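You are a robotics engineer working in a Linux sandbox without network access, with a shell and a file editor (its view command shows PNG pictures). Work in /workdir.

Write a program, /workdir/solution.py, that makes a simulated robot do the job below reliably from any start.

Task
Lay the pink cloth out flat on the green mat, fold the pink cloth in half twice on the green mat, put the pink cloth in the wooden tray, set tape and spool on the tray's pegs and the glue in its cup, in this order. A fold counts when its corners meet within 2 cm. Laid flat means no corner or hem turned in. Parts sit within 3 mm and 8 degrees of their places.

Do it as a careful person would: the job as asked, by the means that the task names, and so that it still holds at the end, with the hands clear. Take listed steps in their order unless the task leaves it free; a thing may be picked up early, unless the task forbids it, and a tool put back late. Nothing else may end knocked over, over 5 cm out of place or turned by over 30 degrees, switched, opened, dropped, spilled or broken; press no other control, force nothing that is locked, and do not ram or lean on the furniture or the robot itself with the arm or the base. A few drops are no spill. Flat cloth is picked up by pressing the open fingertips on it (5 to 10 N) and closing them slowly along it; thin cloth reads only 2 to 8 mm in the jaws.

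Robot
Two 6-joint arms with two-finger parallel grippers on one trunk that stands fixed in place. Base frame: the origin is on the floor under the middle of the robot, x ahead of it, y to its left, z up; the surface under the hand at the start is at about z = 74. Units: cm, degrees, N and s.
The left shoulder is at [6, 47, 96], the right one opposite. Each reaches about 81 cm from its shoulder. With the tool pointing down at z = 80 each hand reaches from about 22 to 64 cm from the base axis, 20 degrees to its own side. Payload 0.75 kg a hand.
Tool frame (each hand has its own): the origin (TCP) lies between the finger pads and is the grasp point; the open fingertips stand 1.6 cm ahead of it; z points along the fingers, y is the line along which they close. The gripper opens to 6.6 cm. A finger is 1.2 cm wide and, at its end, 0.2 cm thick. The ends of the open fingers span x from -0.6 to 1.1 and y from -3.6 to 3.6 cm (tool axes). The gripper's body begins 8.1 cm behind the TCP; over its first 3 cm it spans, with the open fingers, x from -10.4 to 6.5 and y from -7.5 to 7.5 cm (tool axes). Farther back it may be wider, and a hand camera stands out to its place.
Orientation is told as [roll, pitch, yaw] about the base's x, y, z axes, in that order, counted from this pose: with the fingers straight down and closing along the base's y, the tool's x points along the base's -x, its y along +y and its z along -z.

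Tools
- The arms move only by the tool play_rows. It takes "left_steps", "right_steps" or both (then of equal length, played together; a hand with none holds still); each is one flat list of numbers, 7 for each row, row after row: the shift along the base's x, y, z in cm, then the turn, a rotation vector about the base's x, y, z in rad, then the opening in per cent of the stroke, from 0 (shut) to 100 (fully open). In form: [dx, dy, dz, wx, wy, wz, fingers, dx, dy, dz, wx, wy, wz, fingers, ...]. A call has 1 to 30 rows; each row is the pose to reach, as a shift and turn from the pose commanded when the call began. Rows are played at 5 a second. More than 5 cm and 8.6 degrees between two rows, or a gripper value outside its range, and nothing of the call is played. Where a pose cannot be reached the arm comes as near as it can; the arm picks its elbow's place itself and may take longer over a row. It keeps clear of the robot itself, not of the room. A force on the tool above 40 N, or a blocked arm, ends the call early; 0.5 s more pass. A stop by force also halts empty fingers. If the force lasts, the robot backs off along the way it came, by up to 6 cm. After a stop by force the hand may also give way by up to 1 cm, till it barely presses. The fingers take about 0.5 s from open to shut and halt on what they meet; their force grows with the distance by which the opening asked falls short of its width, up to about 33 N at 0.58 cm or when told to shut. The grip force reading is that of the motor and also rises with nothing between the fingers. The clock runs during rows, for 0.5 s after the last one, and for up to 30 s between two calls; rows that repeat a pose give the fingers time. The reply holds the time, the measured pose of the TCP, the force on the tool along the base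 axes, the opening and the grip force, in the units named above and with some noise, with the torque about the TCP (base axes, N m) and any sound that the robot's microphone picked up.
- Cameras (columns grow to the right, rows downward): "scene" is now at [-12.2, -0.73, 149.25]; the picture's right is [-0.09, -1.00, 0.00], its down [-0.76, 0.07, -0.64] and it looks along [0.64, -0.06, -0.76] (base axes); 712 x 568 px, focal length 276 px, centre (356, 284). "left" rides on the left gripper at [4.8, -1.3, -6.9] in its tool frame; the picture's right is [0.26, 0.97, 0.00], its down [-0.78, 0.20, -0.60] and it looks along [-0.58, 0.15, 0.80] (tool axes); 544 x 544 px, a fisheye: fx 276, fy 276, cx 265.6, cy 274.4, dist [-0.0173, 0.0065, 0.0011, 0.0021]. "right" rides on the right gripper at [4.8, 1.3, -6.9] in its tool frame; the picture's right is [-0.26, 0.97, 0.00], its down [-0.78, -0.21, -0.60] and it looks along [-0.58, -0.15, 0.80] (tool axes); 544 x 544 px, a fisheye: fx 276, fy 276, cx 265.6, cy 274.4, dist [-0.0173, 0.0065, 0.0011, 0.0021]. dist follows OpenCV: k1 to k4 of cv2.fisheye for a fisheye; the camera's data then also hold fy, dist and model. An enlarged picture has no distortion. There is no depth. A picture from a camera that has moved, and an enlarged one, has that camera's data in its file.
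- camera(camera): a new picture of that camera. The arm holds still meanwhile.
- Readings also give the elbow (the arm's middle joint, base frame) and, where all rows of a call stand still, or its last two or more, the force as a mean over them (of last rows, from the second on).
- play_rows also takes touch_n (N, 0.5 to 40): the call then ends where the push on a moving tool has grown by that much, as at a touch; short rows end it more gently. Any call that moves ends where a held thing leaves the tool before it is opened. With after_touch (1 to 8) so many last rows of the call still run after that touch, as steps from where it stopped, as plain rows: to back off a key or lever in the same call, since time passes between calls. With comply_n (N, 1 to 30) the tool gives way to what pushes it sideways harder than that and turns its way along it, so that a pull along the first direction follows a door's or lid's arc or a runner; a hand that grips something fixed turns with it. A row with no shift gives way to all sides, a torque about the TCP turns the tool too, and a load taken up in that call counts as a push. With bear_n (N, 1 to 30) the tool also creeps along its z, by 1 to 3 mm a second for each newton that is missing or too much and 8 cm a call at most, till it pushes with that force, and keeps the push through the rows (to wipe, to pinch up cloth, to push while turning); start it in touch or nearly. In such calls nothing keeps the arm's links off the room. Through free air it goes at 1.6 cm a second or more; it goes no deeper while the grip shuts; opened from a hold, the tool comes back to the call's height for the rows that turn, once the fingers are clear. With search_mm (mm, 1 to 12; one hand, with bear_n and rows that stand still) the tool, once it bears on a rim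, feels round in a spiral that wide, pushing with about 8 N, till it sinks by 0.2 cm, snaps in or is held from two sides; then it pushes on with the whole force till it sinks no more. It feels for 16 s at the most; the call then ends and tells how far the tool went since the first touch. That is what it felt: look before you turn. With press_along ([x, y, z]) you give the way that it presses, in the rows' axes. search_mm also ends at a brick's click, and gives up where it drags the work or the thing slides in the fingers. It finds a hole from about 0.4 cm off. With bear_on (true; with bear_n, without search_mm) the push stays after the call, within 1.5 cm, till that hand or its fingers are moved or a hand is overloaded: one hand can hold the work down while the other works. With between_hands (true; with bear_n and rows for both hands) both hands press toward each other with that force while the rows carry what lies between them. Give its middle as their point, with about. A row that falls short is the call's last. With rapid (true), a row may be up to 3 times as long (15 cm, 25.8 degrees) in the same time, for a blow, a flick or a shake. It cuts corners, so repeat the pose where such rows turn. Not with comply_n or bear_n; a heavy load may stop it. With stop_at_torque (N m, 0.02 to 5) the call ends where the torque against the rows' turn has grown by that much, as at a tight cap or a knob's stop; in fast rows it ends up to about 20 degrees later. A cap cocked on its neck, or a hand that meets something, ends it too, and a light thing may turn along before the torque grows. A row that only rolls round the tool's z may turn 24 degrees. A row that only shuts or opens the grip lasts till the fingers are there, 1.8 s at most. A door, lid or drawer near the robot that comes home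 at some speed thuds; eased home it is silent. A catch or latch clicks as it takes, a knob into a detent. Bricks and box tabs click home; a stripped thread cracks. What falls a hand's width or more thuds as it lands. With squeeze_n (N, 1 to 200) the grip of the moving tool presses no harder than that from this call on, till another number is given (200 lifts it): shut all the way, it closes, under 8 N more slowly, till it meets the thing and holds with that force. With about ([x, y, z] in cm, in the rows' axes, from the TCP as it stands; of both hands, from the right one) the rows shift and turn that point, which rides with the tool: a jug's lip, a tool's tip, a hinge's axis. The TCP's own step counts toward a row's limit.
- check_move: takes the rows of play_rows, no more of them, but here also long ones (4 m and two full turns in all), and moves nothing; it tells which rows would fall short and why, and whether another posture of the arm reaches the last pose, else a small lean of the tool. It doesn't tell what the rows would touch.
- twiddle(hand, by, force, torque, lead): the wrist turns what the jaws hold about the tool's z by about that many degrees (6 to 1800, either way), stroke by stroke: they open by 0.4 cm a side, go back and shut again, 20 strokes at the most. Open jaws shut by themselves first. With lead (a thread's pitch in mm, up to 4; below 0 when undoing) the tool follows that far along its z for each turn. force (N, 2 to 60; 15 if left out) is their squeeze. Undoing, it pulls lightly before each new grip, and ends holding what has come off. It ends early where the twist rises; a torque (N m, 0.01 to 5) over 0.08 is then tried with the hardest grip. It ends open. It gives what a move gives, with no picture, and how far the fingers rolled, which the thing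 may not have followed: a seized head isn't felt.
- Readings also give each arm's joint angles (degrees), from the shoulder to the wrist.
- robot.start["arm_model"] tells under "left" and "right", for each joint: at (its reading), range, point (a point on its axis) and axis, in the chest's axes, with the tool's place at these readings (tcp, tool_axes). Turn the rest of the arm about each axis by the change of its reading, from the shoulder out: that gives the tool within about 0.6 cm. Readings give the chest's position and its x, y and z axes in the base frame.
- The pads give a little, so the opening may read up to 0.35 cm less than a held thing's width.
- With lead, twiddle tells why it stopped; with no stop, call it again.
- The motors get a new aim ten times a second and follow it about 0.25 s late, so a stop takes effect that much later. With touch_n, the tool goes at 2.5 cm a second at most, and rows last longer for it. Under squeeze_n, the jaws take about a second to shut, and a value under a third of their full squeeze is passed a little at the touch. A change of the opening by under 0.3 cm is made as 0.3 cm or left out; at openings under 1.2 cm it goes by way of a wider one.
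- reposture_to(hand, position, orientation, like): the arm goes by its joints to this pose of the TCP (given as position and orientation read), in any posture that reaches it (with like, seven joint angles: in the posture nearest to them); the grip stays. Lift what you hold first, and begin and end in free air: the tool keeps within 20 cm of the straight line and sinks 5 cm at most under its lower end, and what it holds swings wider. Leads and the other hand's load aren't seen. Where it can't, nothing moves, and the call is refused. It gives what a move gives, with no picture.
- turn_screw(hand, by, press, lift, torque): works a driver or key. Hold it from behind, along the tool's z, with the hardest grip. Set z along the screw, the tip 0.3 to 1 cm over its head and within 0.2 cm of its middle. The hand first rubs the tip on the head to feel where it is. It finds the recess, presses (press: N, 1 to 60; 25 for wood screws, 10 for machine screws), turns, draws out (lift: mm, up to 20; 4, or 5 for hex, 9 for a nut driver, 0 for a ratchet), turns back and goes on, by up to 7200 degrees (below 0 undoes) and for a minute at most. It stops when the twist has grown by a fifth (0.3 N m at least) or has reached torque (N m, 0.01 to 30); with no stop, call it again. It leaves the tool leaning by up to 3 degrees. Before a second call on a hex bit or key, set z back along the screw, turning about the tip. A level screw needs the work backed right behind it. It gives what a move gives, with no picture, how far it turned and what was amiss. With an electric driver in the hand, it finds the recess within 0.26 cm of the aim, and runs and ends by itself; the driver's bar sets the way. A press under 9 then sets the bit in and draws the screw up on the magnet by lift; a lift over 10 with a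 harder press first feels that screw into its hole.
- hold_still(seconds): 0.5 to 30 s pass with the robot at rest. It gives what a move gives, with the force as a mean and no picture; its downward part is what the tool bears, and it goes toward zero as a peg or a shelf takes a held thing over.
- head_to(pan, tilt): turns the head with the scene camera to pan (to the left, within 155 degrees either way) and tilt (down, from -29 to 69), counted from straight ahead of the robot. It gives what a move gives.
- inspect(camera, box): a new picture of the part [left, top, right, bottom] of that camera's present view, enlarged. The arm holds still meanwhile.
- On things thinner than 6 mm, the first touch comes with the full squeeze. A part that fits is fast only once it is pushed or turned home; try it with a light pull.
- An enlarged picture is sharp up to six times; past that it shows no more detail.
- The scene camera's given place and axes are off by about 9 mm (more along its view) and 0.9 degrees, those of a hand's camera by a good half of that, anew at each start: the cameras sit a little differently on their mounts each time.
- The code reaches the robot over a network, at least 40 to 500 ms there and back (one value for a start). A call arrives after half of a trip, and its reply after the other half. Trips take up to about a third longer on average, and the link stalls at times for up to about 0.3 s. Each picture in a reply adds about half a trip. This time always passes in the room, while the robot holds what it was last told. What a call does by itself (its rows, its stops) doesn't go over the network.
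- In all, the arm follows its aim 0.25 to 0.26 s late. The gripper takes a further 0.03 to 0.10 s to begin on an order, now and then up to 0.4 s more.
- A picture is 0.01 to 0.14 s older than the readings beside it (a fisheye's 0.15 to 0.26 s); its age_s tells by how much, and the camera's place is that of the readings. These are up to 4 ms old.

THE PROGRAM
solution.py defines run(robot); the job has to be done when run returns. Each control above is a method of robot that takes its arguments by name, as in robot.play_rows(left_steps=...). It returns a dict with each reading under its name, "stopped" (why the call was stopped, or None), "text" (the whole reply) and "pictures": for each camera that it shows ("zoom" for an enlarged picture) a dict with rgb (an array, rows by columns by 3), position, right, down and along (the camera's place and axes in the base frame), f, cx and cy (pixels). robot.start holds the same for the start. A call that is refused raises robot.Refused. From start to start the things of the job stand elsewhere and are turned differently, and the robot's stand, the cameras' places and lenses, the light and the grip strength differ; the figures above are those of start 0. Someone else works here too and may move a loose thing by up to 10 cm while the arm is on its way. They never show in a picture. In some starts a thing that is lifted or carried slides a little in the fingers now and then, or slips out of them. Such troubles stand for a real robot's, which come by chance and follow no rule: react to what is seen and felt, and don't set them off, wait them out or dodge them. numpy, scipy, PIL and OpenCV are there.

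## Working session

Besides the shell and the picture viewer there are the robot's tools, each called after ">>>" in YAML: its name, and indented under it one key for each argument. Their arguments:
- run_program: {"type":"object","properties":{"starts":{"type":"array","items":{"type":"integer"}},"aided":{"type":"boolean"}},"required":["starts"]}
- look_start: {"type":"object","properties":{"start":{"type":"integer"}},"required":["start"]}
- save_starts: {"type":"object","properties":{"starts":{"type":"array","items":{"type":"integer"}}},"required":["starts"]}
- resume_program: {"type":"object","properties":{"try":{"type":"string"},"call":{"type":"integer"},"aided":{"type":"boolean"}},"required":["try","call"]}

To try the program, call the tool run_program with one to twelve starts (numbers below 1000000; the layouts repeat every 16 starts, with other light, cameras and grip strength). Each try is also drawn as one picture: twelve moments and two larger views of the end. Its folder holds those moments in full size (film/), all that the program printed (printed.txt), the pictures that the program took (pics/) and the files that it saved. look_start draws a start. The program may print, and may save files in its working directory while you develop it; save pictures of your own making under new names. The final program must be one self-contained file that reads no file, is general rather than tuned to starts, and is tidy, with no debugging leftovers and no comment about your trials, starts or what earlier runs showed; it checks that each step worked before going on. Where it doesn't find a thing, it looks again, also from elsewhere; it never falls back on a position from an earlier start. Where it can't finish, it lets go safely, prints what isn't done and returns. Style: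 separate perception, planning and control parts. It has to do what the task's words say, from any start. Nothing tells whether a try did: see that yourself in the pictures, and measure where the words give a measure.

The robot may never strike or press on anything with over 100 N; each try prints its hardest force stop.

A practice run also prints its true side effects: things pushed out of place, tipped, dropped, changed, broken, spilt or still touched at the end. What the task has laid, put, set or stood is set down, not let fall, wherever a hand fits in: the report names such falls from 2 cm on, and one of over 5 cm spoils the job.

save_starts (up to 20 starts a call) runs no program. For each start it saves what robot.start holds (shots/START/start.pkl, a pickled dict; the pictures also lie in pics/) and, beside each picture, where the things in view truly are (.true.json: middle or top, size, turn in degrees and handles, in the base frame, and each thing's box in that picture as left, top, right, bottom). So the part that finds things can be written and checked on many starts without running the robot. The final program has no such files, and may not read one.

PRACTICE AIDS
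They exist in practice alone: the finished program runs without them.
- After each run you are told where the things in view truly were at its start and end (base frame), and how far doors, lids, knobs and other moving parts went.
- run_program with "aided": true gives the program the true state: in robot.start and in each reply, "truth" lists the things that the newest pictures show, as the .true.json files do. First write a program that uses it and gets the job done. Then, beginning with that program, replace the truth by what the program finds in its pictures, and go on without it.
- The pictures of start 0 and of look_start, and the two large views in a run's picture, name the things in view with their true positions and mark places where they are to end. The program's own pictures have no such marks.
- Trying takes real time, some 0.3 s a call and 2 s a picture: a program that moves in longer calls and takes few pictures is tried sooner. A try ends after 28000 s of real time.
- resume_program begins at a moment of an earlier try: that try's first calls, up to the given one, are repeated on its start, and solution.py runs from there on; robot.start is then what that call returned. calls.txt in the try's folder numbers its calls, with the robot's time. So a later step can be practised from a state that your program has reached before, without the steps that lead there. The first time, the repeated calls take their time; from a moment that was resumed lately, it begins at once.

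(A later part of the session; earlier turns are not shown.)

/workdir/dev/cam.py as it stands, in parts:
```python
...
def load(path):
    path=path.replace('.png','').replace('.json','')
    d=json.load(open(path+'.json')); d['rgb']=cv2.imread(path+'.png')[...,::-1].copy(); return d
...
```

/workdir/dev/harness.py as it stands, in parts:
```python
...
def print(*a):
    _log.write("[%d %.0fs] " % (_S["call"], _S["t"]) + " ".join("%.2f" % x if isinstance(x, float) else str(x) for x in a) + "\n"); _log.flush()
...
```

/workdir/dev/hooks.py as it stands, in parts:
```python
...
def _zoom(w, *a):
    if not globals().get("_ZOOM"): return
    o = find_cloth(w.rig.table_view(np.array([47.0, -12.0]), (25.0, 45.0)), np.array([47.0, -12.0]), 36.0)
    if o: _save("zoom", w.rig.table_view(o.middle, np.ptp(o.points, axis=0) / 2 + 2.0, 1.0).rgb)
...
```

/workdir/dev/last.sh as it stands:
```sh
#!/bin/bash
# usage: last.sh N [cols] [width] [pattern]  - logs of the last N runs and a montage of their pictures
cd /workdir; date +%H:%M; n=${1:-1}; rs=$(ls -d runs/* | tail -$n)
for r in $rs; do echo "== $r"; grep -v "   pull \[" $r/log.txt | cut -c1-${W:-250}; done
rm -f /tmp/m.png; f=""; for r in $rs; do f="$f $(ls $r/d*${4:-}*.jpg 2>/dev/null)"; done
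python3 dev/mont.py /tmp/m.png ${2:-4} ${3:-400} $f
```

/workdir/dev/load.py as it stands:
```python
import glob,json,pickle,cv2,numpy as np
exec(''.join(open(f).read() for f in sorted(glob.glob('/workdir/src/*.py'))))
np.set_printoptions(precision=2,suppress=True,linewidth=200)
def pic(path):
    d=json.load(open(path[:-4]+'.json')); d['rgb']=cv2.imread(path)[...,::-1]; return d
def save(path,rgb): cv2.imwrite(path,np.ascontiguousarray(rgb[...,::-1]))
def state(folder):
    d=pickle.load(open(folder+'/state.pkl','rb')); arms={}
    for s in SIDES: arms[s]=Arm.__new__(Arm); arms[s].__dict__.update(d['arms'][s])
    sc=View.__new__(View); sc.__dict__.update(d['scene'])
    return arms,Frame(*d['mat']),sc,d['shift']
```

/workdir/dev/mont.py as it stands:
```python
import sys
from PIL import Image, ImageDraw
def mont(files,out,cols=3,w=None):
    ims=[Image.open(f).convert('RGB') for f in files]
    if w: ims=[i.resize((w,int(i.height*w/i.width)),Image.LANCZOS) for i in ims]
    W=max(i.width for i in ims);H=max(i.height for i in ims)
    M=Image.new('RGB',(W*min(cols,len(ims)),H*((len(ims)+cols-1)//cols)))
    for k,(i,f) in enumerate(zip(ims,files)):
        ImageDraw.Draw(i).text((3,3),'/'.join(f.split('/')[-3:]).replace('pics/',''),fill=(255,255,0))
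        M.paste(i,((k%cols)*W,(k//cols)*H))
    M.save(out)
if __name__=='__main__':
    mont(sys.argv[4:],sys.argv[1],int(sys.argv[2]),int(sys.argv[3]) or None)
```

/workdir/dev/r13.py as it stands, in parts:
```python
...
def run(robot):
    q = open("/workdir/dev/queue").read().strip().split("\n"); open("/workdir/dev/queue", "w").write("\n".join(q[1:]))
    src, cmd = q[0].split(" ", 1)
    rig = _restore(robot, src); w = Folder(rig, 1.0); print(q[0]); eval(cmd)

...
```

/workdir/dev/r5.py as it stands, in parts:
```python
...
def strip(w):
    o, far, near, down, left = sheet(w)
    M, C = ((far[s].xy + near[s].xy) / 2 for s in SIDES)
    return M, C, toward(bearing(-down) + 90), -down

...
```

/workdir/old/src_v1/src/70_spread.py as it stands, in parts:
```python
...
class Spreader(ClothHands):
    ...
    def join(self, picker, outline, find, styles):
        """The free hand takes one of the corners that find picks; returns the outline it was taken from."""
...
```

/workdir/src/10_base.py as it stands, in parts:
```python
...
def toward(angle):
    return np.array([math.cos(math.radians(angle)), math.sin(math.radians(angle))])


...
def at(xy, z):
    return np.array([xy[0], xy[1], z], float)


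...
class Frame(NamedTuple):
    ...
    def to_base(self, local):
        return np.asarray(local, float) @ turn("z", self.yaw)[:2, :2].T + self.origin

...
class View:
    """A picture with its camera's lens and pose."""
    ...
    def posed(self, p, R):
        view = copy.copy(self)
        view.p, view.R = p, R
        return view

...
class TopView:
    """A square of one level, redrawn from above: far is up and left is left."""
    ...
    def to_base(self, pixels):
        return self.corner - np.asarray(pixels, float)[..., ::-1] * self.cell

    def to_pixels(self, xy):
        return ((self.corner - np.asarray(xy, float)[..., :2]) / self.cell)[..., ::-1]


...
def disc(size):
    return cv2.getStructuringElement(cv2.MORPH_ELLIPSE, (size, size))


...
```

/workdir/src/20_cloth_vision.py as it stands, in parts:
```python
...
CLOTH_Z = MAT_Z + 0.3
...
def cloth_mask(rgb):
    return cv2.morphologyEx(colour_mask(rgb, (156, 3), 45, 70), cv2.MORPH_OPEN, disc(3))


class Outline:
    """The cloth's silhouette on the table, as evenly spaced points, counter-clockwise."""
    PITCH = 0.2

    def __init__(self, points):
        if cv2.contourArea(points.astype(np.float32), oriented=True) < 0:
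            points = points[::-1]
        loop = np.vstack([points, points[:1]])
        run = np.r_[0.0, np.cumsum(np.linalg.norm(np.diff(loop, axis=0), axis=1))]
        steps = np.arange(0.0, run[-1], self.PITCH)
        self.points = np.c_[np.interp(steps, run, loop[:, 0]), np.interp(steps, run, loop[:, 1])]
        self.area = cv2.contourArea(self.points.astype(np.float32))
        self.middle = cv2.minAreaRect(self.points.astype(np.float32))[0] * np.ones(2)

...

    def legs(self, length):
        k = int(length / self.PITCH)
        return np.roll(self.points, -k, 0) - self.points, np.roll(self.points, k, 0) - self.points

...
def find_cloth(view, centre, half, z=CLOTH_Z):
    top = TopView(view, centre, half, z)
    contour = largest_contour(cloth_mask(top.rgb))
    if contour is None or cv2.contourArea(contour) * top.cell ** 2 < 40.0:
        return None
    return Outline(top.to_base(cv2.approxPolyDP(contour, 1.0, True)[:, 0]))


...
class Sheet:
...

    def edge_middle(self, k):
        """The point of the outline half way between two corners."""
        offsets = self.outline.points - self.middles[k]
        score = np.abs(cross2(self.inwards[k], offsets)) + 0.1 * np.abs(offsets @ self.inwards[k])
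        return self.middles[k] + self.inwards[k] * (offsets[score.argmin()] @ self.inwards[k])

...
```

>>> resume_program:
  try: "081_start7"
  call: 104
  aided: true

```text
start 7: the program ran to its end; ended at 225 s after 7 calls; force stops 0; side effects: none; picture: runs/116_start7/film.png
truly, at the start (base frame, cm): pink cloth middle [47.5, 32.1, 76.5], its own corners [[36.7, 33.5, 74.3], [43.6, 27.7, 74.1], [43.6, 23.8, 74.6], [50.9, 37.3, 74.1]], 20% lying open; green mat top [49.0, -10.0, 74.2], turned -90.0 degrees; wooden tray top [56.0, -47.0, 74.5], turned -90.0 degrees; narrow green tape roll middle [29.9, -39.7, 74.8], turned -175.0 degrees; copper wire spool middle [30.6, -46.9, 76.0], turned 172.0 degrees; small white glue bottle middle [30.0, -54.9, 78.7], turned -167.0 degrees; wooden tray middle [51.5, -47.0, 75.7], turned -90.0 degrees
truly, at the end (base frame, cm): pink cloth middle [46.6, -4.2, 74.5], its own corners [[29.6, 4.6, 74.3], [29.9, 5.0, 74.3], [64.5, 2.9, 74.7], [63.5, 1.8, 75.4]], 49% lying open; green mat top [49.0, -10.0, 74.2], turned -90.0 degrees; wooden tray top [56.0, -47.0, 74.5], turned -90.0 degrees; narrow green tape roll middle [29.9, -39.7, 74.8], turned -175.0 degrees; copper wire spool middle [30.6, -46.9, 76.0], turned 172.0 degrees; small white glue bottle middle [30.0, -54.9, 78.7], turned -167.0 degrees; wooden tray middle [51.5, -47.0, 75.7], turned -90.0 degrees
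EXC olution.py", line 1125, in follow
    raise Trouble(stopped)
<run_path>.Trouble: stopped in row 4 (right hand): the arm was blocked (hand on the other arm); the commanded pose is now the measured one
```

```bash
cd /workdir && W=260 dev/last.sh 1 4 480
```

```text
02:46
== runs/116_start7
[1 217s] 049 arches(w, folds=2, force=8.0, inside=3.0)
[2 217s]   look d001_scene.jpg cover 0.49 [[29.6, 4.6, 74.3], [29.9, 5.0, 74.3], [64.5, 2.9, 74.7], [63.5, 1.8, 75.4]] 0.49
[2 217s] corner errors [[-0.3, 0.8], [-0.7, -0.4], [-0.6, -16.6], [0.2, -15.4]]
[7 225s]    STOP stopped in row 4 (right hand): the arm was blocked (hand on the other arm); the commanded pose is now the measured one
[7 225s] Traceback (most recent call last):
  File "solution.py", line 2048, in run
    try: _run(_Robot(robot))
         ~~~~^^^^^^^^^^^^^^^
  File "solution.py", line 1922, in run
    rig = _restore(robot, src); w = Folder(rig, 1.0); print(q[0]); eval(cmd)
                                                                   ~~~~^^^^^
  File "<string>", line 1, in <module>
  File "solution.py", line 1942, in arches
    rig.home_in({s: p.moved(0.5 * UP) for s, p in places.items()}, 0.25, slack=0.4)
    ~~~~~~~~~~~^^^^^^^^^^^^^^^^^^^^^^^^^^^^^^^^^^^^^^^^^^^^^^^^^^^^^^^^^^^^^^^^^^^^
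  File "solution.py", line 1165, in home_in
    self.follow({side: [p.moved(backs[side])._replace(roll=p.roll + 1.5), p] for side, p in places.items()},
    ~~~~~~~~~~~^^^^^^^^^^^^^^^^^^^^^^^^^^^^^^^^^^^^^^^^^^^^^^^^^^^^^^^^^^^^^^^^^^^^^^^^^^^^^^^^^^^^^^^^^^^^^
                speed=0.7, settle=1)
                ^^^^^^^^^^^^^^^^^^^^
  File "solution.py", line 1125, in follow
    raise Trouble(stopped)
<run_path>.Trouble: stopped in row 4 (right hand): the arm was blocked (hand on the other arm); the commanded pose is now the measured one

[7 225s] real time 9
```

View /tmp/m.png

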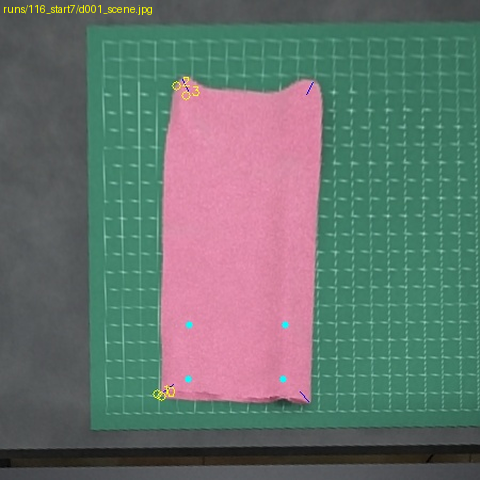

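```bash
cd /workdir && cat > dev/t8.py <<'EOF'
exec(open('/workdir/dev/load.py').read())
import re,sys,os
def cases(run):
    arms,mat,sc,shift=state(run)
    looks=[l for l in open(run+'/log.txt') if ' look d' in l]
    calls=open(run+'/calls.txt').read().split('\n')
    return arms,mat,sc,shift,looks,calls
if __name__=='__main__':
    arms,mat,sc,shift,looks,calls=cases('runs/114_start1'); print('\n'.join(c[:150] for c in calls[17:34])); print(looks[:3]); print(pic('runs/114_start1/pics/023_zoom.png')['rgb'].shape, pic('runs/114_start1/pics/025_zoom.png')['rgb'].shape)
EOF
python3 dev/t8.py; cat runs/114_start1/pics/023_zoom.json
```

```text
18 20.5 s camera
19 24.5 s play_rows
20 24.6 s inspect
21 27.6 s play_rows
22 27.7 s inspect
23 29.0 s play_rows
24 39.0 s play_rows
25 40.7 s play_rows
26 46.9 s play_rows
27 51.9 s play_rows
28 52.0 s inspect
29 53.6 s play_rows
30 57.2 s play_rows
31 57.3 s inspect
32 58.4 s play_rows
33 59.5 s play_rows
34 59.6 s inspect
['[20 24s]   look d001_scene.jpg cover 0.28 [[35.0, 41.4, 74.1], [40.2, 32.4, 77.1], [40.0, 25.0, 74.1], [53.9, 41.6, 74.1]] 0.23\n', '[28 52s]   look d002_scene.jpg cover 0.22 [[57.5, 28.2, 75.0], [57.0, 16.7, 74.6], [49.8, 6.6, 74.3], [57.7, 8.4, 74.6]] 0.20\n', '[31 57s]   look d003_scene.jpg cover 0.27 [[57.9, 29.1, 74.2], [57.0, 16.8, 74.6], [49.7, 6.3, 74.3], [57.7, 8.3, 74.6]] 0.22\n']
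(568, 712, 3) (568, 712, 3)
{"position": [-12.31, -0.91, 149.12], "right": [-0.108, -0.9942, 0.0], "down": [-0.7699, 0.0836, -0.6327], "along": [0.629, -0.0683, -0.7744], "f": 537.8, "cx": 485.2, "cy": 242.6, "age_s": 0.05}
```

```bash
cd /workdir && cat > dev/t8.py <<'EOF'
exec(open('/workdir/dev/load.py').read())
import re,sys,os
def cases(run):
    """(name, view, true corners) for each logged look"""
    arms,mat,sc,shift=state(run); n=0; call_pic={}
    pics=sorted(glob.glob(run+'/pics/*_zoom.png')); calls=[l.split() for l in open(run+'/calls.txt') if l.strip()]
    ins=[int(c[0]) for c in calls if c[-1]=='inspect']
    call_pic=dict(zip(ins,pics))
    for l in open(run+'/log.txt'):
        m=re.match(r'\[(\d+) \d+s\]   look (d\d+)_scene.jpg cover \S+ (\[\[.*\]\])',l)
        if m: yield run[5:]+m.group(2),View(pic(call_pic[int(m.group(1))])).posed(sc.p,sc.R),np.array(eval(m.group(3)))+at(shift,0),arms,mat
def rough(top):
    g=np.log(top.rgb.astype(np.float32)[...,1:].mean(2)+10.0)
    m=cloth_mask(top.rgb).astype(np.float32); m=cv2.erode(m,disc(7))
    s=2.0
    b=cv2.GaussianBlur(g*m,(0,0),s)/np.maximum(cv2.GaussianBlur(m,(0,0),s),1e-3)
    gy,gx=np.gradient(b,top.cell)
    return np.hypot(gx,gy)*m
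if __name__=='__main__':
    ims=[]
    want={0:[1,3,4,5,14,15,16,17],1:[1,3,7,12,13,14],2:[1,3,4,5],3:[1,4,6,18],4:[1,3,5,6,7,8,19,20],5:[2,4,5,15,16,17]}
    for s,ks in want.items():
        for name,v,c,arms,mat in cases('runs/114_start%d'%s):
            if int(name[-3:]) not in ks: continue
            o=find_cloth(v,np.array([47.,12.]),60.); top=TopView(v,o.middle,20,CLOTH_Z); r=rough(top)
            im=top.rgb.copy(); a=np.clip((r-0.03)/0.12,0,1)[...,None]; im=(im*(1-a)+a*np.array([0,0,160])).astype(np.uint8)
            for p in c: cv2.circle(im,top.to_pixels(p).round().astype(int).tolist(),5,(255,255,0),2)
            cv2.putText(im,name[4:],(3,14),0,.55,(255,255,0)); ims.append(cv2.resize(im,(222,222),interpolation=cv2.INTER_AREA))
    while len(ims)%9: ims.append(0*ims[0])
    save('/tmp/a.png',np.vstack([np.hstack(ims[i:i+9]) for i in range(0,len(ims),9)]))
EOF
python3 dev/t8.py
```

```text
(no output)
```

View /tmp/a.png

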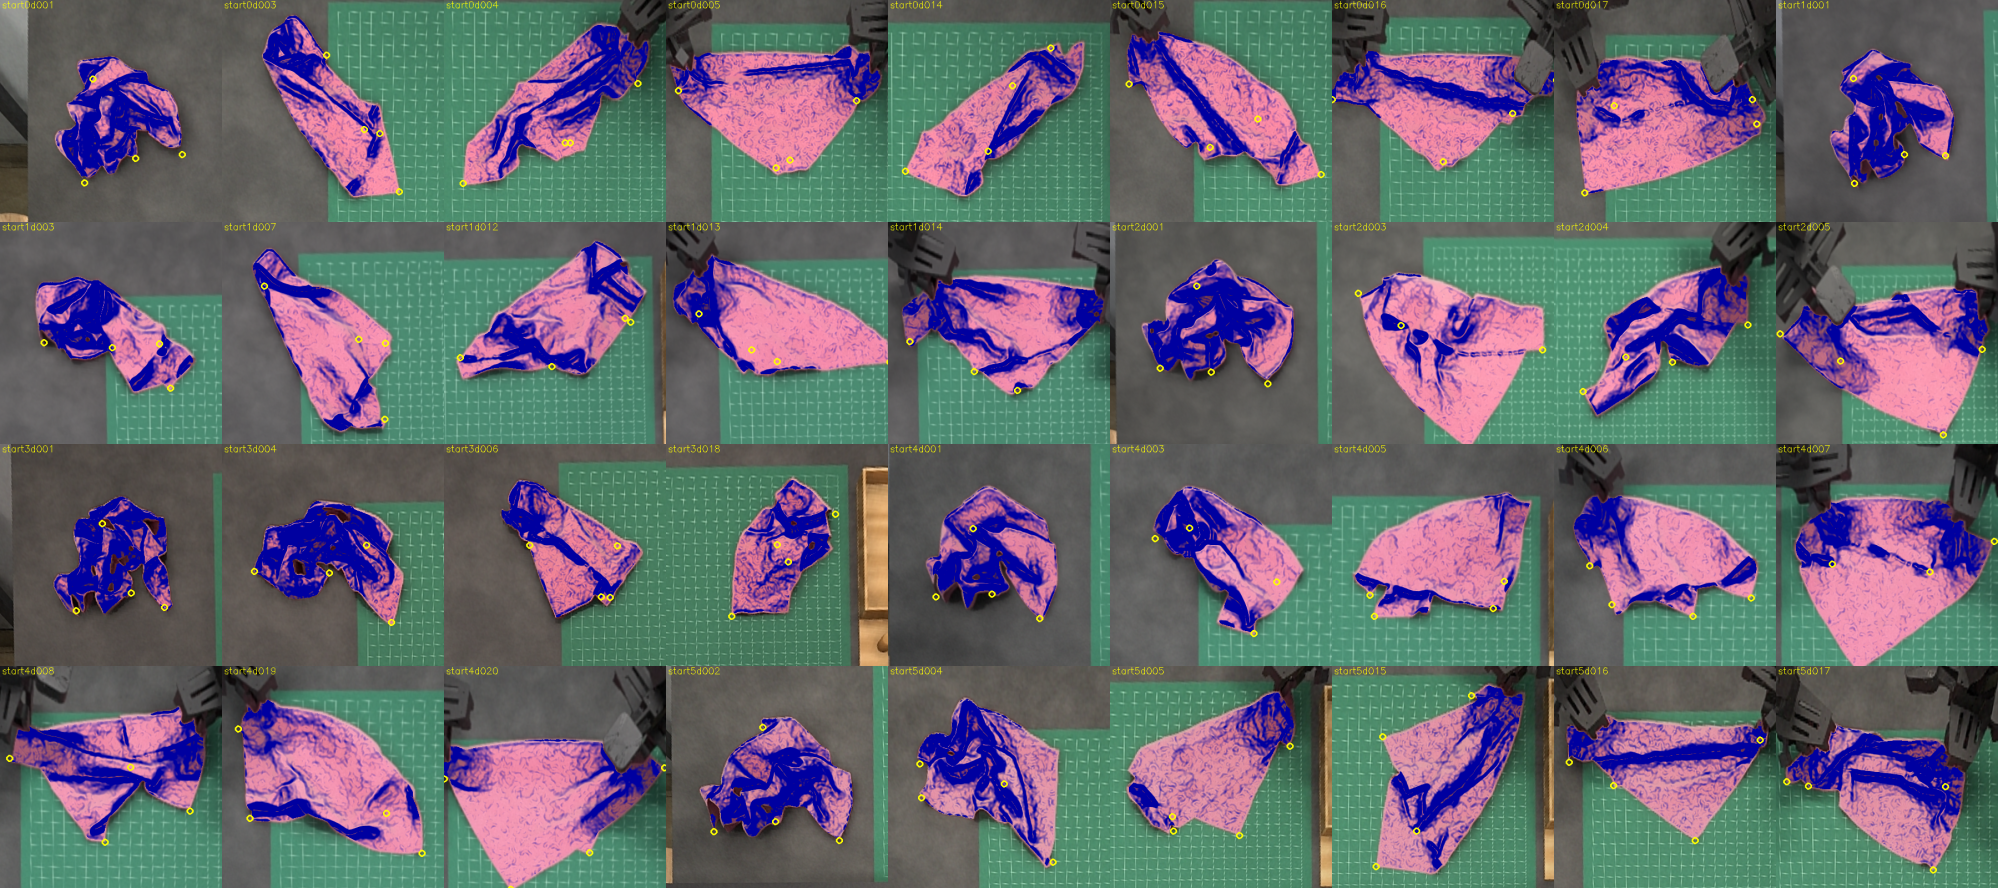

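```bash
cd /workdir && cat src/55_part_plan.py src/90_parts.py; sed -n 1,60p src/30_part_vision.py; cat dev/brief.py dev/t7.py; wc -l dev/mock.py
```

```text
# ======================================================================== planning: parts

class Room:
    """What stands about the tray, for telling how clear of it a hand and its load stay."""
    DECK = (19.3, 83.6)          # the robot's own deck ends at this x, and is this high

    def __init__(self, arm, tray, standing):
        self.arm, self.tray = arm, tray
        self.posts = [(foot, part.radius, foot[2] + part.height) for part, foot in standing.items()]
        self.posts += [(tray.to_base(part.seat), radius, TRAY_Z + part.lip) for part, radius in zip(PARTS, (1.2, 0.5, 2.3))]
        self.posts.append((arm.shoulder, 9.0, arm.shoulder[2]))

    def clearance(self, points):
        z = points[:, 2]
        gaps = [np.maximum(np.linalg.norm(points[:, :2] - xy[:2], axis=1) - radius, z - top) for xy, radius, top in self.posts]
        gaps.append(np.maximum(np.abs(self.tray.to_local(points)).max(1) - TRAY_HALF, z - TRAY_RIM_Z))
        gaps.append(np.maximum(points[:, 0] - self.DECK[0], z - self.DECK[1]))
        return float(np.min(gaps))

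    def hand_clearance(self, place, opening):
        fingers = [(x * (0.65 + 0.28 * h), side * (opening / 2 + thick * min(0.25 + 0.38 * h, 2.6)), -h)
                   for h in (0.0, 1.2, 2.5, 4.0, 6.0, 8.0) for x in (-1, 0, 1) for side in (-1, 1) for thick in (0, 1)]
        body = [(x, y * half, -9.7) for x, half in ((-10.7, 3.0), (-7.0, 4.0), (-3.0, 7.5), (0.0, 7.5), (3.0, 7.5))
                for y in (-1.0, -0.5, 0.0, 0.5, 1.0)]
        camera = [(x, y, -7.5) for x in (4.0, 6.2) for y in (-3.0, 0.0, 3.0)]
        return self.clearance(place.p + np.array(fingers + body + camera) @ self.arm.rotation(place).T)

    def grasp(self, part, foot):
        """The grasp from above that stays clearest, is little tilted and needs little turning afterwards."""
        def merit(place):
            clearance = min(self.hand_clearance(place.moved(rise * UP), grasp_opening(part)) for rise in (0.0, 2.0, 4.0))
            return min(clearance, 1.3) - abs(place.tilt) / 60.0 - abs(place.heading - self.tray.yaw) / 200.0

        places = [Place(foot + part.grip * UP, heading, tilt) for heading in range(-105, 106, 15) for tilt in (0, -10, -20)]
        return max(places, key=merit)

    def route(self, part, start, end):
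        """Places that take a held part round whatever stands between, staying low for as long as they can."""
        def clearance(path):
            ring = np.array([at(part.radius * toward(a), z - part.grip) for a in range(0, 360, 30) for z in (0.0, part.height)])
            places = [Place(*(np.add(m, u * np.subtract(n, m)) for m, n in zip(a, b)))
                      for a, b in zip([start] + path, path) for u in np.linspace(0.1, 1.0, 10)]
            return min(min(self.clearance(place.p + ring), self.hand_clearance(place, 2 * part.radius)) for place in places)

        way, options = unit((end.p - start.p)[:2]), []
        for level, aside, back in itertools.product((0.0, 1.5, 7.0), (0.0, 4.0, -4.0, 8.0, -8.0), (5.5, 11.0)):
            via = end._replace(p=at(end.p[:2] - back * way + aside * way[::-1] * [-1, 1], end.p[2] + level))
            for rise in (start.p[2] + 1.3, via.p[2]):
                path = [start.at_height(rise), via._replace(heading=(start.heading + end.heading) / 2), end.moved(level * UP), end]
                options.append((clearance(path[:3]), path))
                if options[-1][0] > 0.3:
                    return path
        return max(options, key=lambda option: option[0])[1]


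def grasp_opening(part):
    return min(2 * part.radius + 1.7, STROKE)


# ======================================================================== the job: parts

class Hold(NamedTuple):
    """A held part's foot and axis in the tool's axes, the foot counted from the fingertips."""
    foot: np.ndarray
    axis: np.ndarray


class Setter:
    """Sets the parts on their pegs and in the cup, with the right hand."""
    SIDE = "right"

    def __init__(self, rig):
        self.rig, self.arm = rig, rig.arms[self.SIDE]
        self.tray = None

    def survey(self):
        """Finds the tray, and where the parts stand."""
        rig = self.rig
        rig.park(self.SIDE)
        centre = rig.mat.to_base([0.0, -38.0])
        view = rig.table_view(centre, (28.0, 30.0), 10.0)
        self.tray = find_tray(view, centre)
        if self.tray is None:
            raise Trouble("the tray is not in view")
        standing = {}
        for part in PARTS:
            foot = find_part(view, part, self.tray.to_base([-14.0, 0.0]), 32.0)
            if foot is not None and self.level_at(foot) != TABLE_Z:
                foot = find_part(view, part, foot, 2.0, self.level_at(foot))
            if foot is not None:
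                standing[part] = foot
        return standing

    def level_at(self, xy):
        x, y = self.tray.to_local(xy)
        if TRAY_NEAR - 1.0 < x < TRAY_HALF and abs(y) < TRAY_HALF + 1.0:
            return TRAY_Z
        return MAT_Z if np.abs(self.rig.mat.to_local(xy)).max() < MAT_HALF else TABLE_Z

    def is_seated(self, part, foot):
        return foot is not None and norm(self.tray.to_local(foot) - part.seat) < 0.35

    def run(self):
        for _ in range(7):
            try:
                standing = self.survey()
                todo = [part for part in PARTS if not self.is_seated(part, standing.get(part))]
                if not todo:
                    return
                if todo[0] not in standing:
                    raise Trouble(f"the {todo[0].name} is not in view")
                foot = standing.pop(todo[0])
                self.set(todo[0], foot, Room(self.arm, self.tray, standing))
            except Trouble as trouble:
                print("setting:", trouble)
                self.let_go()
        raise Trouble("not all parts are in their places")

    def let_go(self):
        rig = self.rig
        rig.fingers([self.SIDE], min(max(rig.width(self.SIDE) + 1.2, 4.5), STROKE))

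    def set(self, part, foot, room):
        rig, side = self.rig, self.SIDE
        hold = self.pick(part, foot, room)
        above = self.over_seat(part, hold, part.lip + 0.7)
        rig.go(side, *room.route(part, rig.place(side), above), speed=2.0, settle=2)
        if not any(self.insert(part, hold) for _ in range(3)):
            raise Trouble(f"the {part.name} does not go home")
        rig.fingers([side], grasp_opening(part))
        rig.go(side, rig.place(side).moved((part.height - part.grip + 2.0) * UP), speed=1.5)

    def pick(self, part, expected, room):
        rig, side = self.rig, self.SIDE
        grasp = room.grasp(part, expected)
        above = grasp.at_height(expected[2] + max(part.height, 3.0) + 1.5)
        if part.height > 5.0:
            above = above.moved(at(-3.0 * toward(above.heading), 0.0))
        rig.go(side, above.at_height(TABLE_Z + 15.0), above, opening=STROKE, settle=2)
        foot = refit_part(rig.hand_view(side), part, expected)
        if foot is None:
            raise Trouble(f"the {part.name} is not where it was")
        grasp = grasp._replace(p=foot + part.grip * UP)
        rig.opening[side] = grasp_opening(part)
        rig.home_in({side: grasp.at_height(foot[2] + part.height + 0.5)}, 0.2)
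        rig.go(side, grasp, speed=1.0, settle=1)
        rig.fingers([side], 0.0, 0.0, squeeze_n=part.squeeze)
        if abs(rig.width(side) - 2 * part.radius + 0.2) > 0.5:
            raise Trouble(f"the {part.name} is not in the hand")
        R = rig.pose(side)[1]
        return Hold((foot - rig.tips(side)) @ R * [1, 0, 1], UP @ R * [1, 0, 1])

    def over_seat(self, part, hold, height):
        """The place at which the held part stands upright, this high over its seat."""
        tilt = math.degrees(math.atan2(-hold.axis[0], -hold.axis[2]))
        place = Place(at(self.tray.to_base(part.seat), TRAY_Z + height), self.tray.yaw, tilt)
        return place.moved(-self.arm.rotation(place) @ hold.foot)

    def sight(self, part, hold):
        """Sees the tray and the held part in one picture; returns how the part is held."""
        rig = self.rig
        view, tips, R = rig.hand_view(self.SIDE), rig.tips(self.SIDE), rig.pose(self.SIDE)[1]
        self.tray = fit_tray(view, self.tray) or self.tray
        foot, axis, share = fit_part(view, part, tips + R @ hold.foot, turn("z", rig.aim[self.SIDE].heading),
                                     (0.2, 0.05, 0.06, 0.003, 0.02))
        if share < 0.35:
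            raise Trouble(f"the {part.name} has shifted in the hand")
        return Hold((foot - tips) @ R, axis @ R)

    def height_over_seat(self, hold):
        return (self.rig.tips(self.SIDE) + self.rig.pose(self.SIDE)[1] @ hold.foot)[2] - TRAY_Z

    def insert(self, part, hold):
        """One try at lowering the part onto its seat; after a miss it is over the seat again."""
        rig, side = self.rig, self.SIDE
        hold = self.sight(part, hold)
        rig.home_in({side: self.over_seat(part, hold, part.lip + 0.3)}, 0.08)
        rig.sink(side, 1.2, touch_n=5.0)
        if self.height_over_seat(hold) > part.lip - 0.55:
            rig.fingers([side], 0.0, 0.0, 0.0, bear_n=6.0, search_mm=3, press_along=DOWNWARD)
        hold = self.sight(part, hold)
        if self.height_over_seat(hold) > part.lip - 0.55:
            rig.go(side, self.over_seat(part, hold, part.lip + 0.7), speed=1.0, settle=2)
            return False
        rig.go(side, self.over_seat(part, hold, 0.0), speed=0.6, settle=1, may_stop=True)
        return True

# ======================================================================== perception: tray and parts

TRAY_Z = 74.5                    # its floor, and the plate with the pegs and the cup
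TRAY_RIM_Z = 76.6
TRAY_HALF = 12.5                 # the tray's frame lies in the middle of its box
TRAY_NEAR = -21.5
UPRIGHT = (0.4, 0.4, 0.01, 0.001, 0.001)     # how a standing part may differ from its guess


class Part(NamedTuple):
    """A round part. Rings are (radius, height over the foot); those on top are seen whole."""
    name: str
    radius: float
    height: float
    colour: tuple
    painted: tuple               # rings that show the colour
    bare: tuple                  # rings that do not
    rims: tuple                  # rings that show as edges
    flank: tuple                 # radius and heights of the side whose outline shows
    grip: float                  # height of the fingertips over the foot
    squeeze: float
    seat: tuple                  # its place in the tray's frame
    lip: float                   # height of its peg or cup


PARTS = (
    Part("tape", 2.7, 1.6, ((48, 74), 70, 28), ((1.8, 1.6), (2.3, 1.6)), ((1.0, 1.6), (3.3, 1.6)),
         ((1.33, 1.6), (2.7, 1.6), (2.7, 0.0)), (2.7, 0.3, 1.3), 0.35, 20.0, (-17.3, 8.2), 1.85),
    Part("spool", 1.9, 4.0, ((3, 14), 115, 25), ((1.75, 0.6), (1.75, 1.3), (1.75, 2.0)), ((1.3, 4.0), (2.7, 0.0)),
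         ((0.52, 4.0), (1.9, 4.0), (1.9, 0.0), (1.75, 0.25)), (1.75, 0.5, 2.8), 0.6, 40.0, (-17.32, 0.0), 3.0),
    Part("glue", 1.7, 9.4, ((104, 122), 110, 35), ((1.7, 2.7), (1.7, 3.4), (1.7, 4.1)), ((1.7, 1.2), (1.7, 5.5)),
         ((1.7, 0.05), (1.7, 2.2), (1.7, 4.6), (0.95, 6.5), (0.22, 9.4)), (1.7, 0.4, 5.6), 3.0, 18.0, (-17.3, -8.0), 1.9),
)


def nearest_edges(view, image, points, ways, reach):
    """Across each model edge, the picture's strongest edge within reach: its pixel, normal and clarity."""
    pixels = view.pixels(points)
    ways = view.pixels(points + 0.01 * ways) - pixels
    normals = ways[:, ::-1] * [1, -1] / np.maximum(np.linalg.norm(ways, axis=1, keepdims=True), 1e-9)
    steps = np.arange(-reach - 1.0, reach + 1.1, 0.25)
    lines = (pixels[:, None] + steps[:, None] * normals[:, None]).astype(np.float32)
    profiles = cv2.remap(image, lines[..., 0], lines[..., 1], cv2.INTER_CUBIC, borderMode=cv2.BORDER_REPLICATE)
    contrast = np.linalg.norm(profiles[:, 8:] - profiles[:, :-8], axis=2)
    best = (np.sqrt(contrast) * np.exp(-0.3 * (steps[4:-4] / reach) ** 2)).argmax(1)
    clarity = np.clip(contrast.max(1) / (profiles.mean((1, 2)) + 30.0) / 0.15 - 0.3, 0.0, 1.0)
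    return pixels + steps[4:-4][best, None] * normals, normals, clarity * view.shows(points)


def fit_edges(view, edges, start, spread, reaches):
    """Moves a model until its edges lie on the picture's.

    edges(x) gives points on the model's edges and the edges' directions. spread is how far each
    parameter is expected to be from start. Returns the parameters and the share of points that fit.
    """
    image = cv2.GaussianBlur(view.rgb.astype(np.float32), (0, 0), 0.8)
    x = np.array(start, float)
    for reach in reaches:
        targets, normals, weights = nearest_edges(view, image, *edges(x), reach)
import sys,re
for d in sys.argv[1:]:
    out=[]
    for l in open(d+'/log.txt'):
        l=l.strip()
        m=re.match(r'\[(\d+) (\d+)s\]\s+(.*)',l)
        if not m:
            if 'Error' in l: out.append('<'+l[:60]+'>')
            continue
        c,t,x=m.groups()
        if x.startswith('look'):
            p=x.split(); last=f"{p[1][1:4]}:{p[3] if len(p)>3 else ''}"
            if '-q' not in sys.argv: out.append(last)
        elif x.startswith('take'):
            out.append(''.join(re.findall(r"\('(.)",x)).upper()+('+' if '-> True' in x else '-'+x[x.rfind('['):].replace(' ','')))
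        elif x.startswith('STAGE'):
            n=x.split()[1]; out.append((f"\n  [{c} {t}s] " if n in('find_diagonal','lay_from_end','fold_once','take_packet','run') else '')+{'find_diagonal':'HEAP','lay_from_end':'END','take_open_corners':'arch','take_crease_end':'crease','turn_over':'flip','turn_strip':'rot','run':'PARTS'}.get(n,n))
        elif x.startswith('flat?'): g=re.search(r'TRUE.*sides \[([^\]]*)\]',x); out.append('FLAT='+x.split()[3]+x.split()[1][0]+(g and '(%.1f)'%min(map(float,g.group(1).split())) or ''))
        elif x.startswith('folded?'): g=re.search(r'gap ([\d.]+)',x); out.append('F%s=%s(%s)'%(x.split()[1],x.split()[3],g and g.group(1)))
        elif x.startswith(('STOP','spreading','start','stow','sett','gave','folding','STOWED')): out.append('<'+x[:70]+'>')
        elif x.startswith('inserted'): out.append('ins'+x.split()[1][0])
        elif x.startswith('real'): out.append(f'end {t}s')
    print('==',d,' '.join(out))
exec(open('/workdir/dev/mock.py').read())
import traceback
for n in (0,3):
    m,rig=mock_rig(n); rig.scene=View(m.start['pictures']['scene'])
    print(rig.mat)
    m.poly=square((46,-8))
    sp=Spreader(rig); sp.run(); sheet=Sheet(sp.look(),rig.mat); print(sheet.sides, sheet.flaw_as_open())
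    def attempt(f,*a):
        try: r=f(*a); print(f.__name__,'ok',m.t, m.worst); m.worst={}; return r
        except (Trouble,Spoilt) as t: print(f.__name__,'TROUBLE',t)
        except Exception: traceback.print_exc()
    o=sp.look(); ends=reachable_ends(o,rig.arms); print([e.facing for e in ends])
    for e in ends[:2]: attempt(sp.lay_from_end,o,e); rig.fingers(SIDES,6.0)
    m.poly=square((46,30),8); 
    attempt(sp.take_one_of,'left',sp.look(),lambda o: spots_beside(o,heap_corners(o),3.5))
    m.poly=[[62,20],[45,12],[34,-6],[50,0]]
    k=attempt(sp.find_diagonal,sp.look()); attempt(sp.lay_out,k); sp.put_down()
    m.poly=square((46,-8))
    f=Folder(rig,1.0)
    attempt(f.fold_once,sheet)
    m.poly=square((43.5,-5.5),8.75,17.5); strip=Sheet(f.look(),rig.mat); print(strip.flaw_as_folded(1))
    attempt(f.turn_strip,strip,np.array([45.5,-3]))
    m.poly=square((45.5,-3),17.5,8.75); strip=Sheet(f.look(),rig.mat); print(strip.flaw_as_folded(1))
    attempt(f.fold_again,strip)
    m.poly=square((45,-3),8.75); p=Sheet(f.look(),rig.mat); print(p.flaw_as_folded(2))
    s=Stower(rig); attempt(s.take_packet,p)
    rig.find_tray=lambda park=True: Frame(rig.mat.to_base([7,-37]),rig.mat.yaw)
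    attempt(s.draw_into,rig.find_tray()); attempt(s.fetch,p.outline,rig.find_tray())
40 dev/mock.py
```

```bash
cd /workdir && cp -r src old/src_v2 && python3 - <<'EOF'
import re
def sub(path, old, new, count=1):
    s=open(path).read(); assert old in s, (path, old[:60]); open(path,'w').write(s.replace(old,new,count))

# ---- vision
sub('src/20_cloth_vision.py','''class Outline:
    """The cloth's silhouette on the table, as evenly spaced points, counter-clockwise."""
    PITCH = 0.2

    def __init__(self, points):
''','''def wrinkle_map(top):
    """From 0 where the cloth's shade is even to 1 at wrinkles and at the edges of layers; NaN off the cloth."""
    inside = cv2.erode(cloth_mask(top.rgb), disc(7)).astype(np.float32)
    shade = np.log(top.rgb[..., 1:].mean(2, dtype=np.float32) + 10.0)
    shade = cv2.GaussianBlur(shade * inside, (0, 0), 2.0) / np.maximum(cv2.GaussianBlur(inside, (0, 0), 2.0), 1e-3)
    return np.where(inside > 0, np.clip((np.hypot(*np.gradient(shade, top.cell)) - 0.05) / 0.12, 0.0, 1.0), np.nan)


class Outline:
    """The cloth's silhouette on the table, as evenly spaced points, counter-clockwise."""
    PITCH = 0.2

    def __init__(self, points, top):
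        self.top, self.wrinkles = top, None
''')
sub('src/20_cloth_vision.py','''    def legs(self, length):''','''    def roughness(self, points, margin):
        """The share of wrinkled cloth between these points and within a margin round them."""
        if self.wrinkles is None:
            self.wrinkles = wrinkle_map(self.top)
        ring = np.array([margin * toward(angle) for angle in range(0, 360, 45)])
        hull = cv2.convexHull(self.top.to_pixels(np.vstack([point + ring for point in points])).astype(np.int32))
        values = self.wrinkles[cv2.fillConvexPoly(np.zeros(self.wrinkles.shape, np.uint8), hull, 1) > 0]
        return float(np.nanmean(values)) if np.isfinite(values).any() else 1.0

    def legs(self, length):''')
sub('src/20_cloth_vision.py','return Outline(top.to_base(cv2.approxPolyDP(contour, 1.0, True)[:, 0]))','return Outline(top.to_base(cv2.approxPolyDP(contour, 1.0, True)[:, 0]), top)')
s=open('src/20_cloth_vision.py').read()
print(s[s.index('    def edge_middle'):][:400])
EOF
sed -n 60,174p src/30_part_vision.py; cat dev/mock.py
```

```text
    def edge_middle(self, k):
        """The point of the outline half way between two corners."""
        offsets = self.outline.points - self.middles[k]
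        score = np.abs(cross2(self.inwards[k], offsets)) + 0.1 * np.abs(offsets @ self.inwards[k])
        return self.middles[k] + self.inwards[k] * (offsets[score.argmin()] @ self.inwards[k])

    def flaw_as_open(self):
        """The worst d
        targets, normals, weights = nearest_edges(view, image, *edges(x), reach)

        def misfit(x):
            miss = ((view.pixels(edges(x)[0]) - targets) * normals).sum(1) * 3.0 / reach
            return np.r_[weights * np.sign(miss) * np.sqrt(np.log1p(miss ** 2)), (x - start) / spread]

        x = least_squares(misfit, x, x_scale=spread, max_nfev=12).x
    points, ways = edges(x)
    targets, _, weights = nearest_edges(view, image, points, ways, 9)
    fitting = (np.linalg.norm(view.pixels(points) - targets, axis=1) < 2.2) & (weights > 0.2)
    return x, fitting.sum() / max(view.shows(points).sum(), 0.4 * len(points))


def segment(a, b, count):
    return np.linspace(a, b, count), np.tile(unit(np.subtract(b, a)), (count, 1))


def joined(pieces):
    return tuple(np.concatenate(column, -2) for column in zip(*pieces))


def fit_tray(view, tray):
    """The tray's frame from the edges of its plate, or None."""
    ends = [np.array([TRAY_NEAR, side * TRAY_HALF, TRAY_Z]) for side in (1, -1)]
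    points, ways = joined([segment(*ends, 50)] + [segment(end, end + [8.0, 0.0, 0.0], 25) for end in ends])

    def edges(x):
        return points @ turn("z", x[2]).T + at(x, 0.0), ways @ turn("z", x[2]).T

    x, share = fit_edges(view, edges, np.r_[tray.origin, tray.yaw], np.array([1.0, 1.0, 2.0]), (14, 7, 3))
    return Frame(x[:2], x[2]) if share > 0.55 else None


def find_tray(view, centre):
    top = TopView(view, centre, 40.0, TRAY_Z, 0.15)
    contour = largest_contour(cv2.morphologyEx(colour_mask(top.rgb, (13, 28), 50, 70), cv2.MORPH_OPEN, disc(5)))
    if contour is None or cv2.contourArea(contour) * top.cell ** 2 < 200.0:
        return None
    edge = top.to_base(contour[:, 0]).astype(np.float32)
    box = cv2.boxPoints(cv2.minAreaRect(edge))
    axes = Frame(np.zeros(2), wrap(bearing(box[1] - box[0]), 90.0))
    local = axes.to_local(edge)
    left = local[:, 1].max()
    near = np.percentile(local[local[:, 0] < local[:, 0].min() + 4.0, 0], 30)
    rough = Frame(axes.to_base([near - TRAY_NEAR, left - TRAY_HALF]), axes.yaw)
    return fit_tray(view, fit_tray(view, rough) or rough)


def rings_seen(part, rings, eye, count):
    """Points and directions on what an eye sees of these rings; eye is taken from the part's foot."""
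    facing = np.arctan2(eye[..., 1], eye[..., 0])[..., None]
    distance = np.maximum(np.hypot(eye[..., 0], eye[..., 1]), 1e-6)[..., None]
    pieces = []
    for radius, z in rings:
        half = 3.05 if z == part.height else 0.9 * np.arccos(np.minimum(radius / distance, 0.95))
        angles = facing + half * np.linspace(-1.0, 1.0, count)
        out = np.stack([np.cos(angles), np.sin(angles), np.zeros_like(angles)], -1)
        pieces.append((radius * out + z * UP, np.cross(UP, out)))
    return joined(pieces)


def colour_score(view, part, feet):
    """How well the part's colour shows where it would if the part stood at each of these feet, up to 1."""
    mask = colour_mask(view.rgb, *part.colour)

    def share(rings):
        return view.sample(mask, feet[:, None] + rings_seen(part, rings, view.p - feet, 7)[0]).mean(1)

    return share(part.painted) - 1.5 * share(part.bare)


def fit_part(view, part, foot, axes, spread):
    """The foot and the axis of a part from its edges, and the share of them that fit.

    The part may shift along the three axes and lean about the first two, by about spread (cm, rad).
    """
    aslant = norm((view.p - foot)[:2]) > part.radius + 1.2
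    rims = [rim for rim in part.rims if aslant or rim[1] > part.height / 2]

    def pose(x):
        lean = turn_by(axes[:, :2] @ x[3:])
        return foot + axes @ x[:3] + part.grip * (UP - lean @ UP), lean

    def edges(x):
        place, lean = pose(x)
        eye = (view.p - place) @ lean
        radius, low, high = part.flank
        graze = math.degrees(math.acos(min(radius / norm(eye[:2]), 0.95)))
        sides = [radius * toward(bearing(eye) + way * graze) for way in (1, -1) if aslant]
        points, ways = joined([rings_seen(part, rims, eye, 24)] + [segment(at(s, low), at(s, high), 8) for s in sides])
        return place + points @ lean.T, ways @ lean.T

    x, share = fit_edges(view, edges, np.zeros(5), np.array(spread), (12, 7, 4))
    place, lean = pose(x)
    return place, lean @ UP, share


def refit_part(view, part, expected):
    """The foot of an upright part that stands within a centimetre or so of this one, or None."""
    shifts = [np.zeros(3)] + [at(0.8 * toward(angle), 0.0) for angle in range(0, 360, 60)]
    fits = [fit_part(view, part, expected + shift, np.eye(3), UPRIGHT) for shift in shifts]
    foot, _, share = max(fits, key=lambda fit: fit[2])
    return foot if share > 0.35 and norm(foot - expected) < 1.8 else None


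def find_part(view, part, centre, half, z=TABLE_Z):
    """The foot of a part that stands upright at this level within a square, or None."""
    steps = np.arange(-half, half, max(half / 80.0, 0.1))
    feet = np.array([[centre[0] + x, centre[1] + y, z] for x in steps for y in steps])
    scores = colour_score(view, part, feet)
    if scores.max() < 0.5:
        return None
    best = (scores > scores.max() - 0.12) & (np.linalg.norm(feet - feet[scores.argmax()], axis=1) < 1.5)
    foot, _, share = fit_part(view, part, feet[best].mean(0), np.eye(3), UPRIGHT)
    return foot if share > 0.35 else None
exec(open('/workdir/dev/load.py').read())
class Mock:
    """Perfect arms and a flat polygon for cloth."""
    class Refused(Exception): pass
    def __init__(s, n):
        s.start=pickle.load(open(f'/workdir/shots/{n}/start.pkl','rb')); s.arms={h:Arm(h,s.start) for h in SIDES}
        s.pose={h:s.arms[h].read_pose(s.start) for h in SIDES}; s.w={h:6.6 for h in SIDES}; s.t=0; s.poly=None; s.worst={}; s.taut=29
    def reply(s):
        r={'stopped':None,'t':s.t,'text':''}
        for h in SIDES:
            p,R=s.pose[h]; r[h+'_position']=p; r[h+'_orientation']=Rotation.from_matrix(R@TOOL_DOWN).as_euler('xyz',degrees=True); r[h+'_width']=max(s.w[h],0.2); r[h+'_wrist_force']=[0,0,0]
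        return r
    def hold_still(s,seconds): return s.reply()
    def play_rows(s,left_steps=None,right_steps=None,bear_n=None,press_along=None,**k):
        for h,rows in (('left',left_steps),('right',right_steps)):
            if rows is None: continue
            rows=np.reshape(rows,(-1,7)); assert len(rows)<=30; p0,R0=s.pose[h]; a=s.arms[h]
            for r in rows:
                p,R=p0+r[:3],turn_by(r[3:6])@R0; assert norm(p-s.pose[h][0])<=5 and norm(turn_vector(R@s.pose[h][1].T))<=np.radians(8.6) and 0<=r[6]<=100
                q=a.inverse(p,R); miss=norm(a.forward(q)[0]-p); q=np.degrees(q)
                if miss>0.5 or abs(q[4])>120 or q[4]<3 or abs(q[3])>100 or q[1]<-20 or q[1]>100: s.worst[(h,*np.round(p/5)*5)]=(round(miss,1),q.round())
                s.pose[h]=(p,R); s.w[h]=r[6]*.066
            if press_along is not None and press_along[1]:
                d=norm(s.pose['left'][0]-s.pose['right'][0]); s.pose[h]=(s.pose[h][0]+np.array(press_along)*np.clip(s.taut-d,0,4.5),s.pose[h][1])
        s.t+=len(left_steps or right_steps)/7*.2+.7
        return s.reply()
    def render(s,d):
        v=View(d); h,w=v.rgb.shape[:2]; g=v.on_level(np.mgrid[:w,:h].T,CLOTH_Z)
        m=cv2.fillPoly(np.zeros((1200,2000),np.uint8),[((np.array(s.poly)+[0,100])*10).round().astype(int)[:,::-1]],1)
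        m=cv2.remap(m,(g[...,1]*10+1000).astype(np.float32),(g[...,0]*10).astype(np.float32),0)
        return dict(d,rgb=np.where(m[...,None]>0,[240,120,150],[90,90,90]).astype(np.uint8))
    def camera(s,camera):
        d=dict(s.start['pictures'][camera])
        if camera!='scene':
            a=s.arms[camera]; p,R=s.pose[camera]; C=R@a.mount_R; d.update(position=p+R@a.mount_p,right=C[:,0],down=C[:,1],along=C[:,2])
        return {'pictures':{camera:s.render(d)}}
    def inspect(s,camera,box): return {'pictures':{'zoom':s.camera(camera)['pictures'][camera]}}
def mock_rig(n):
    m=Mock(n); rig=Rig(m); rig.mat=find_mat(rig.scene); return m,rig
def square(c,h=17.5,hy=None): return [[c[0]+i*h,c[1]+j*(hy or h)] for i,j in ((1,1),(-1,1),(-1,-1),(1,-1))]
```

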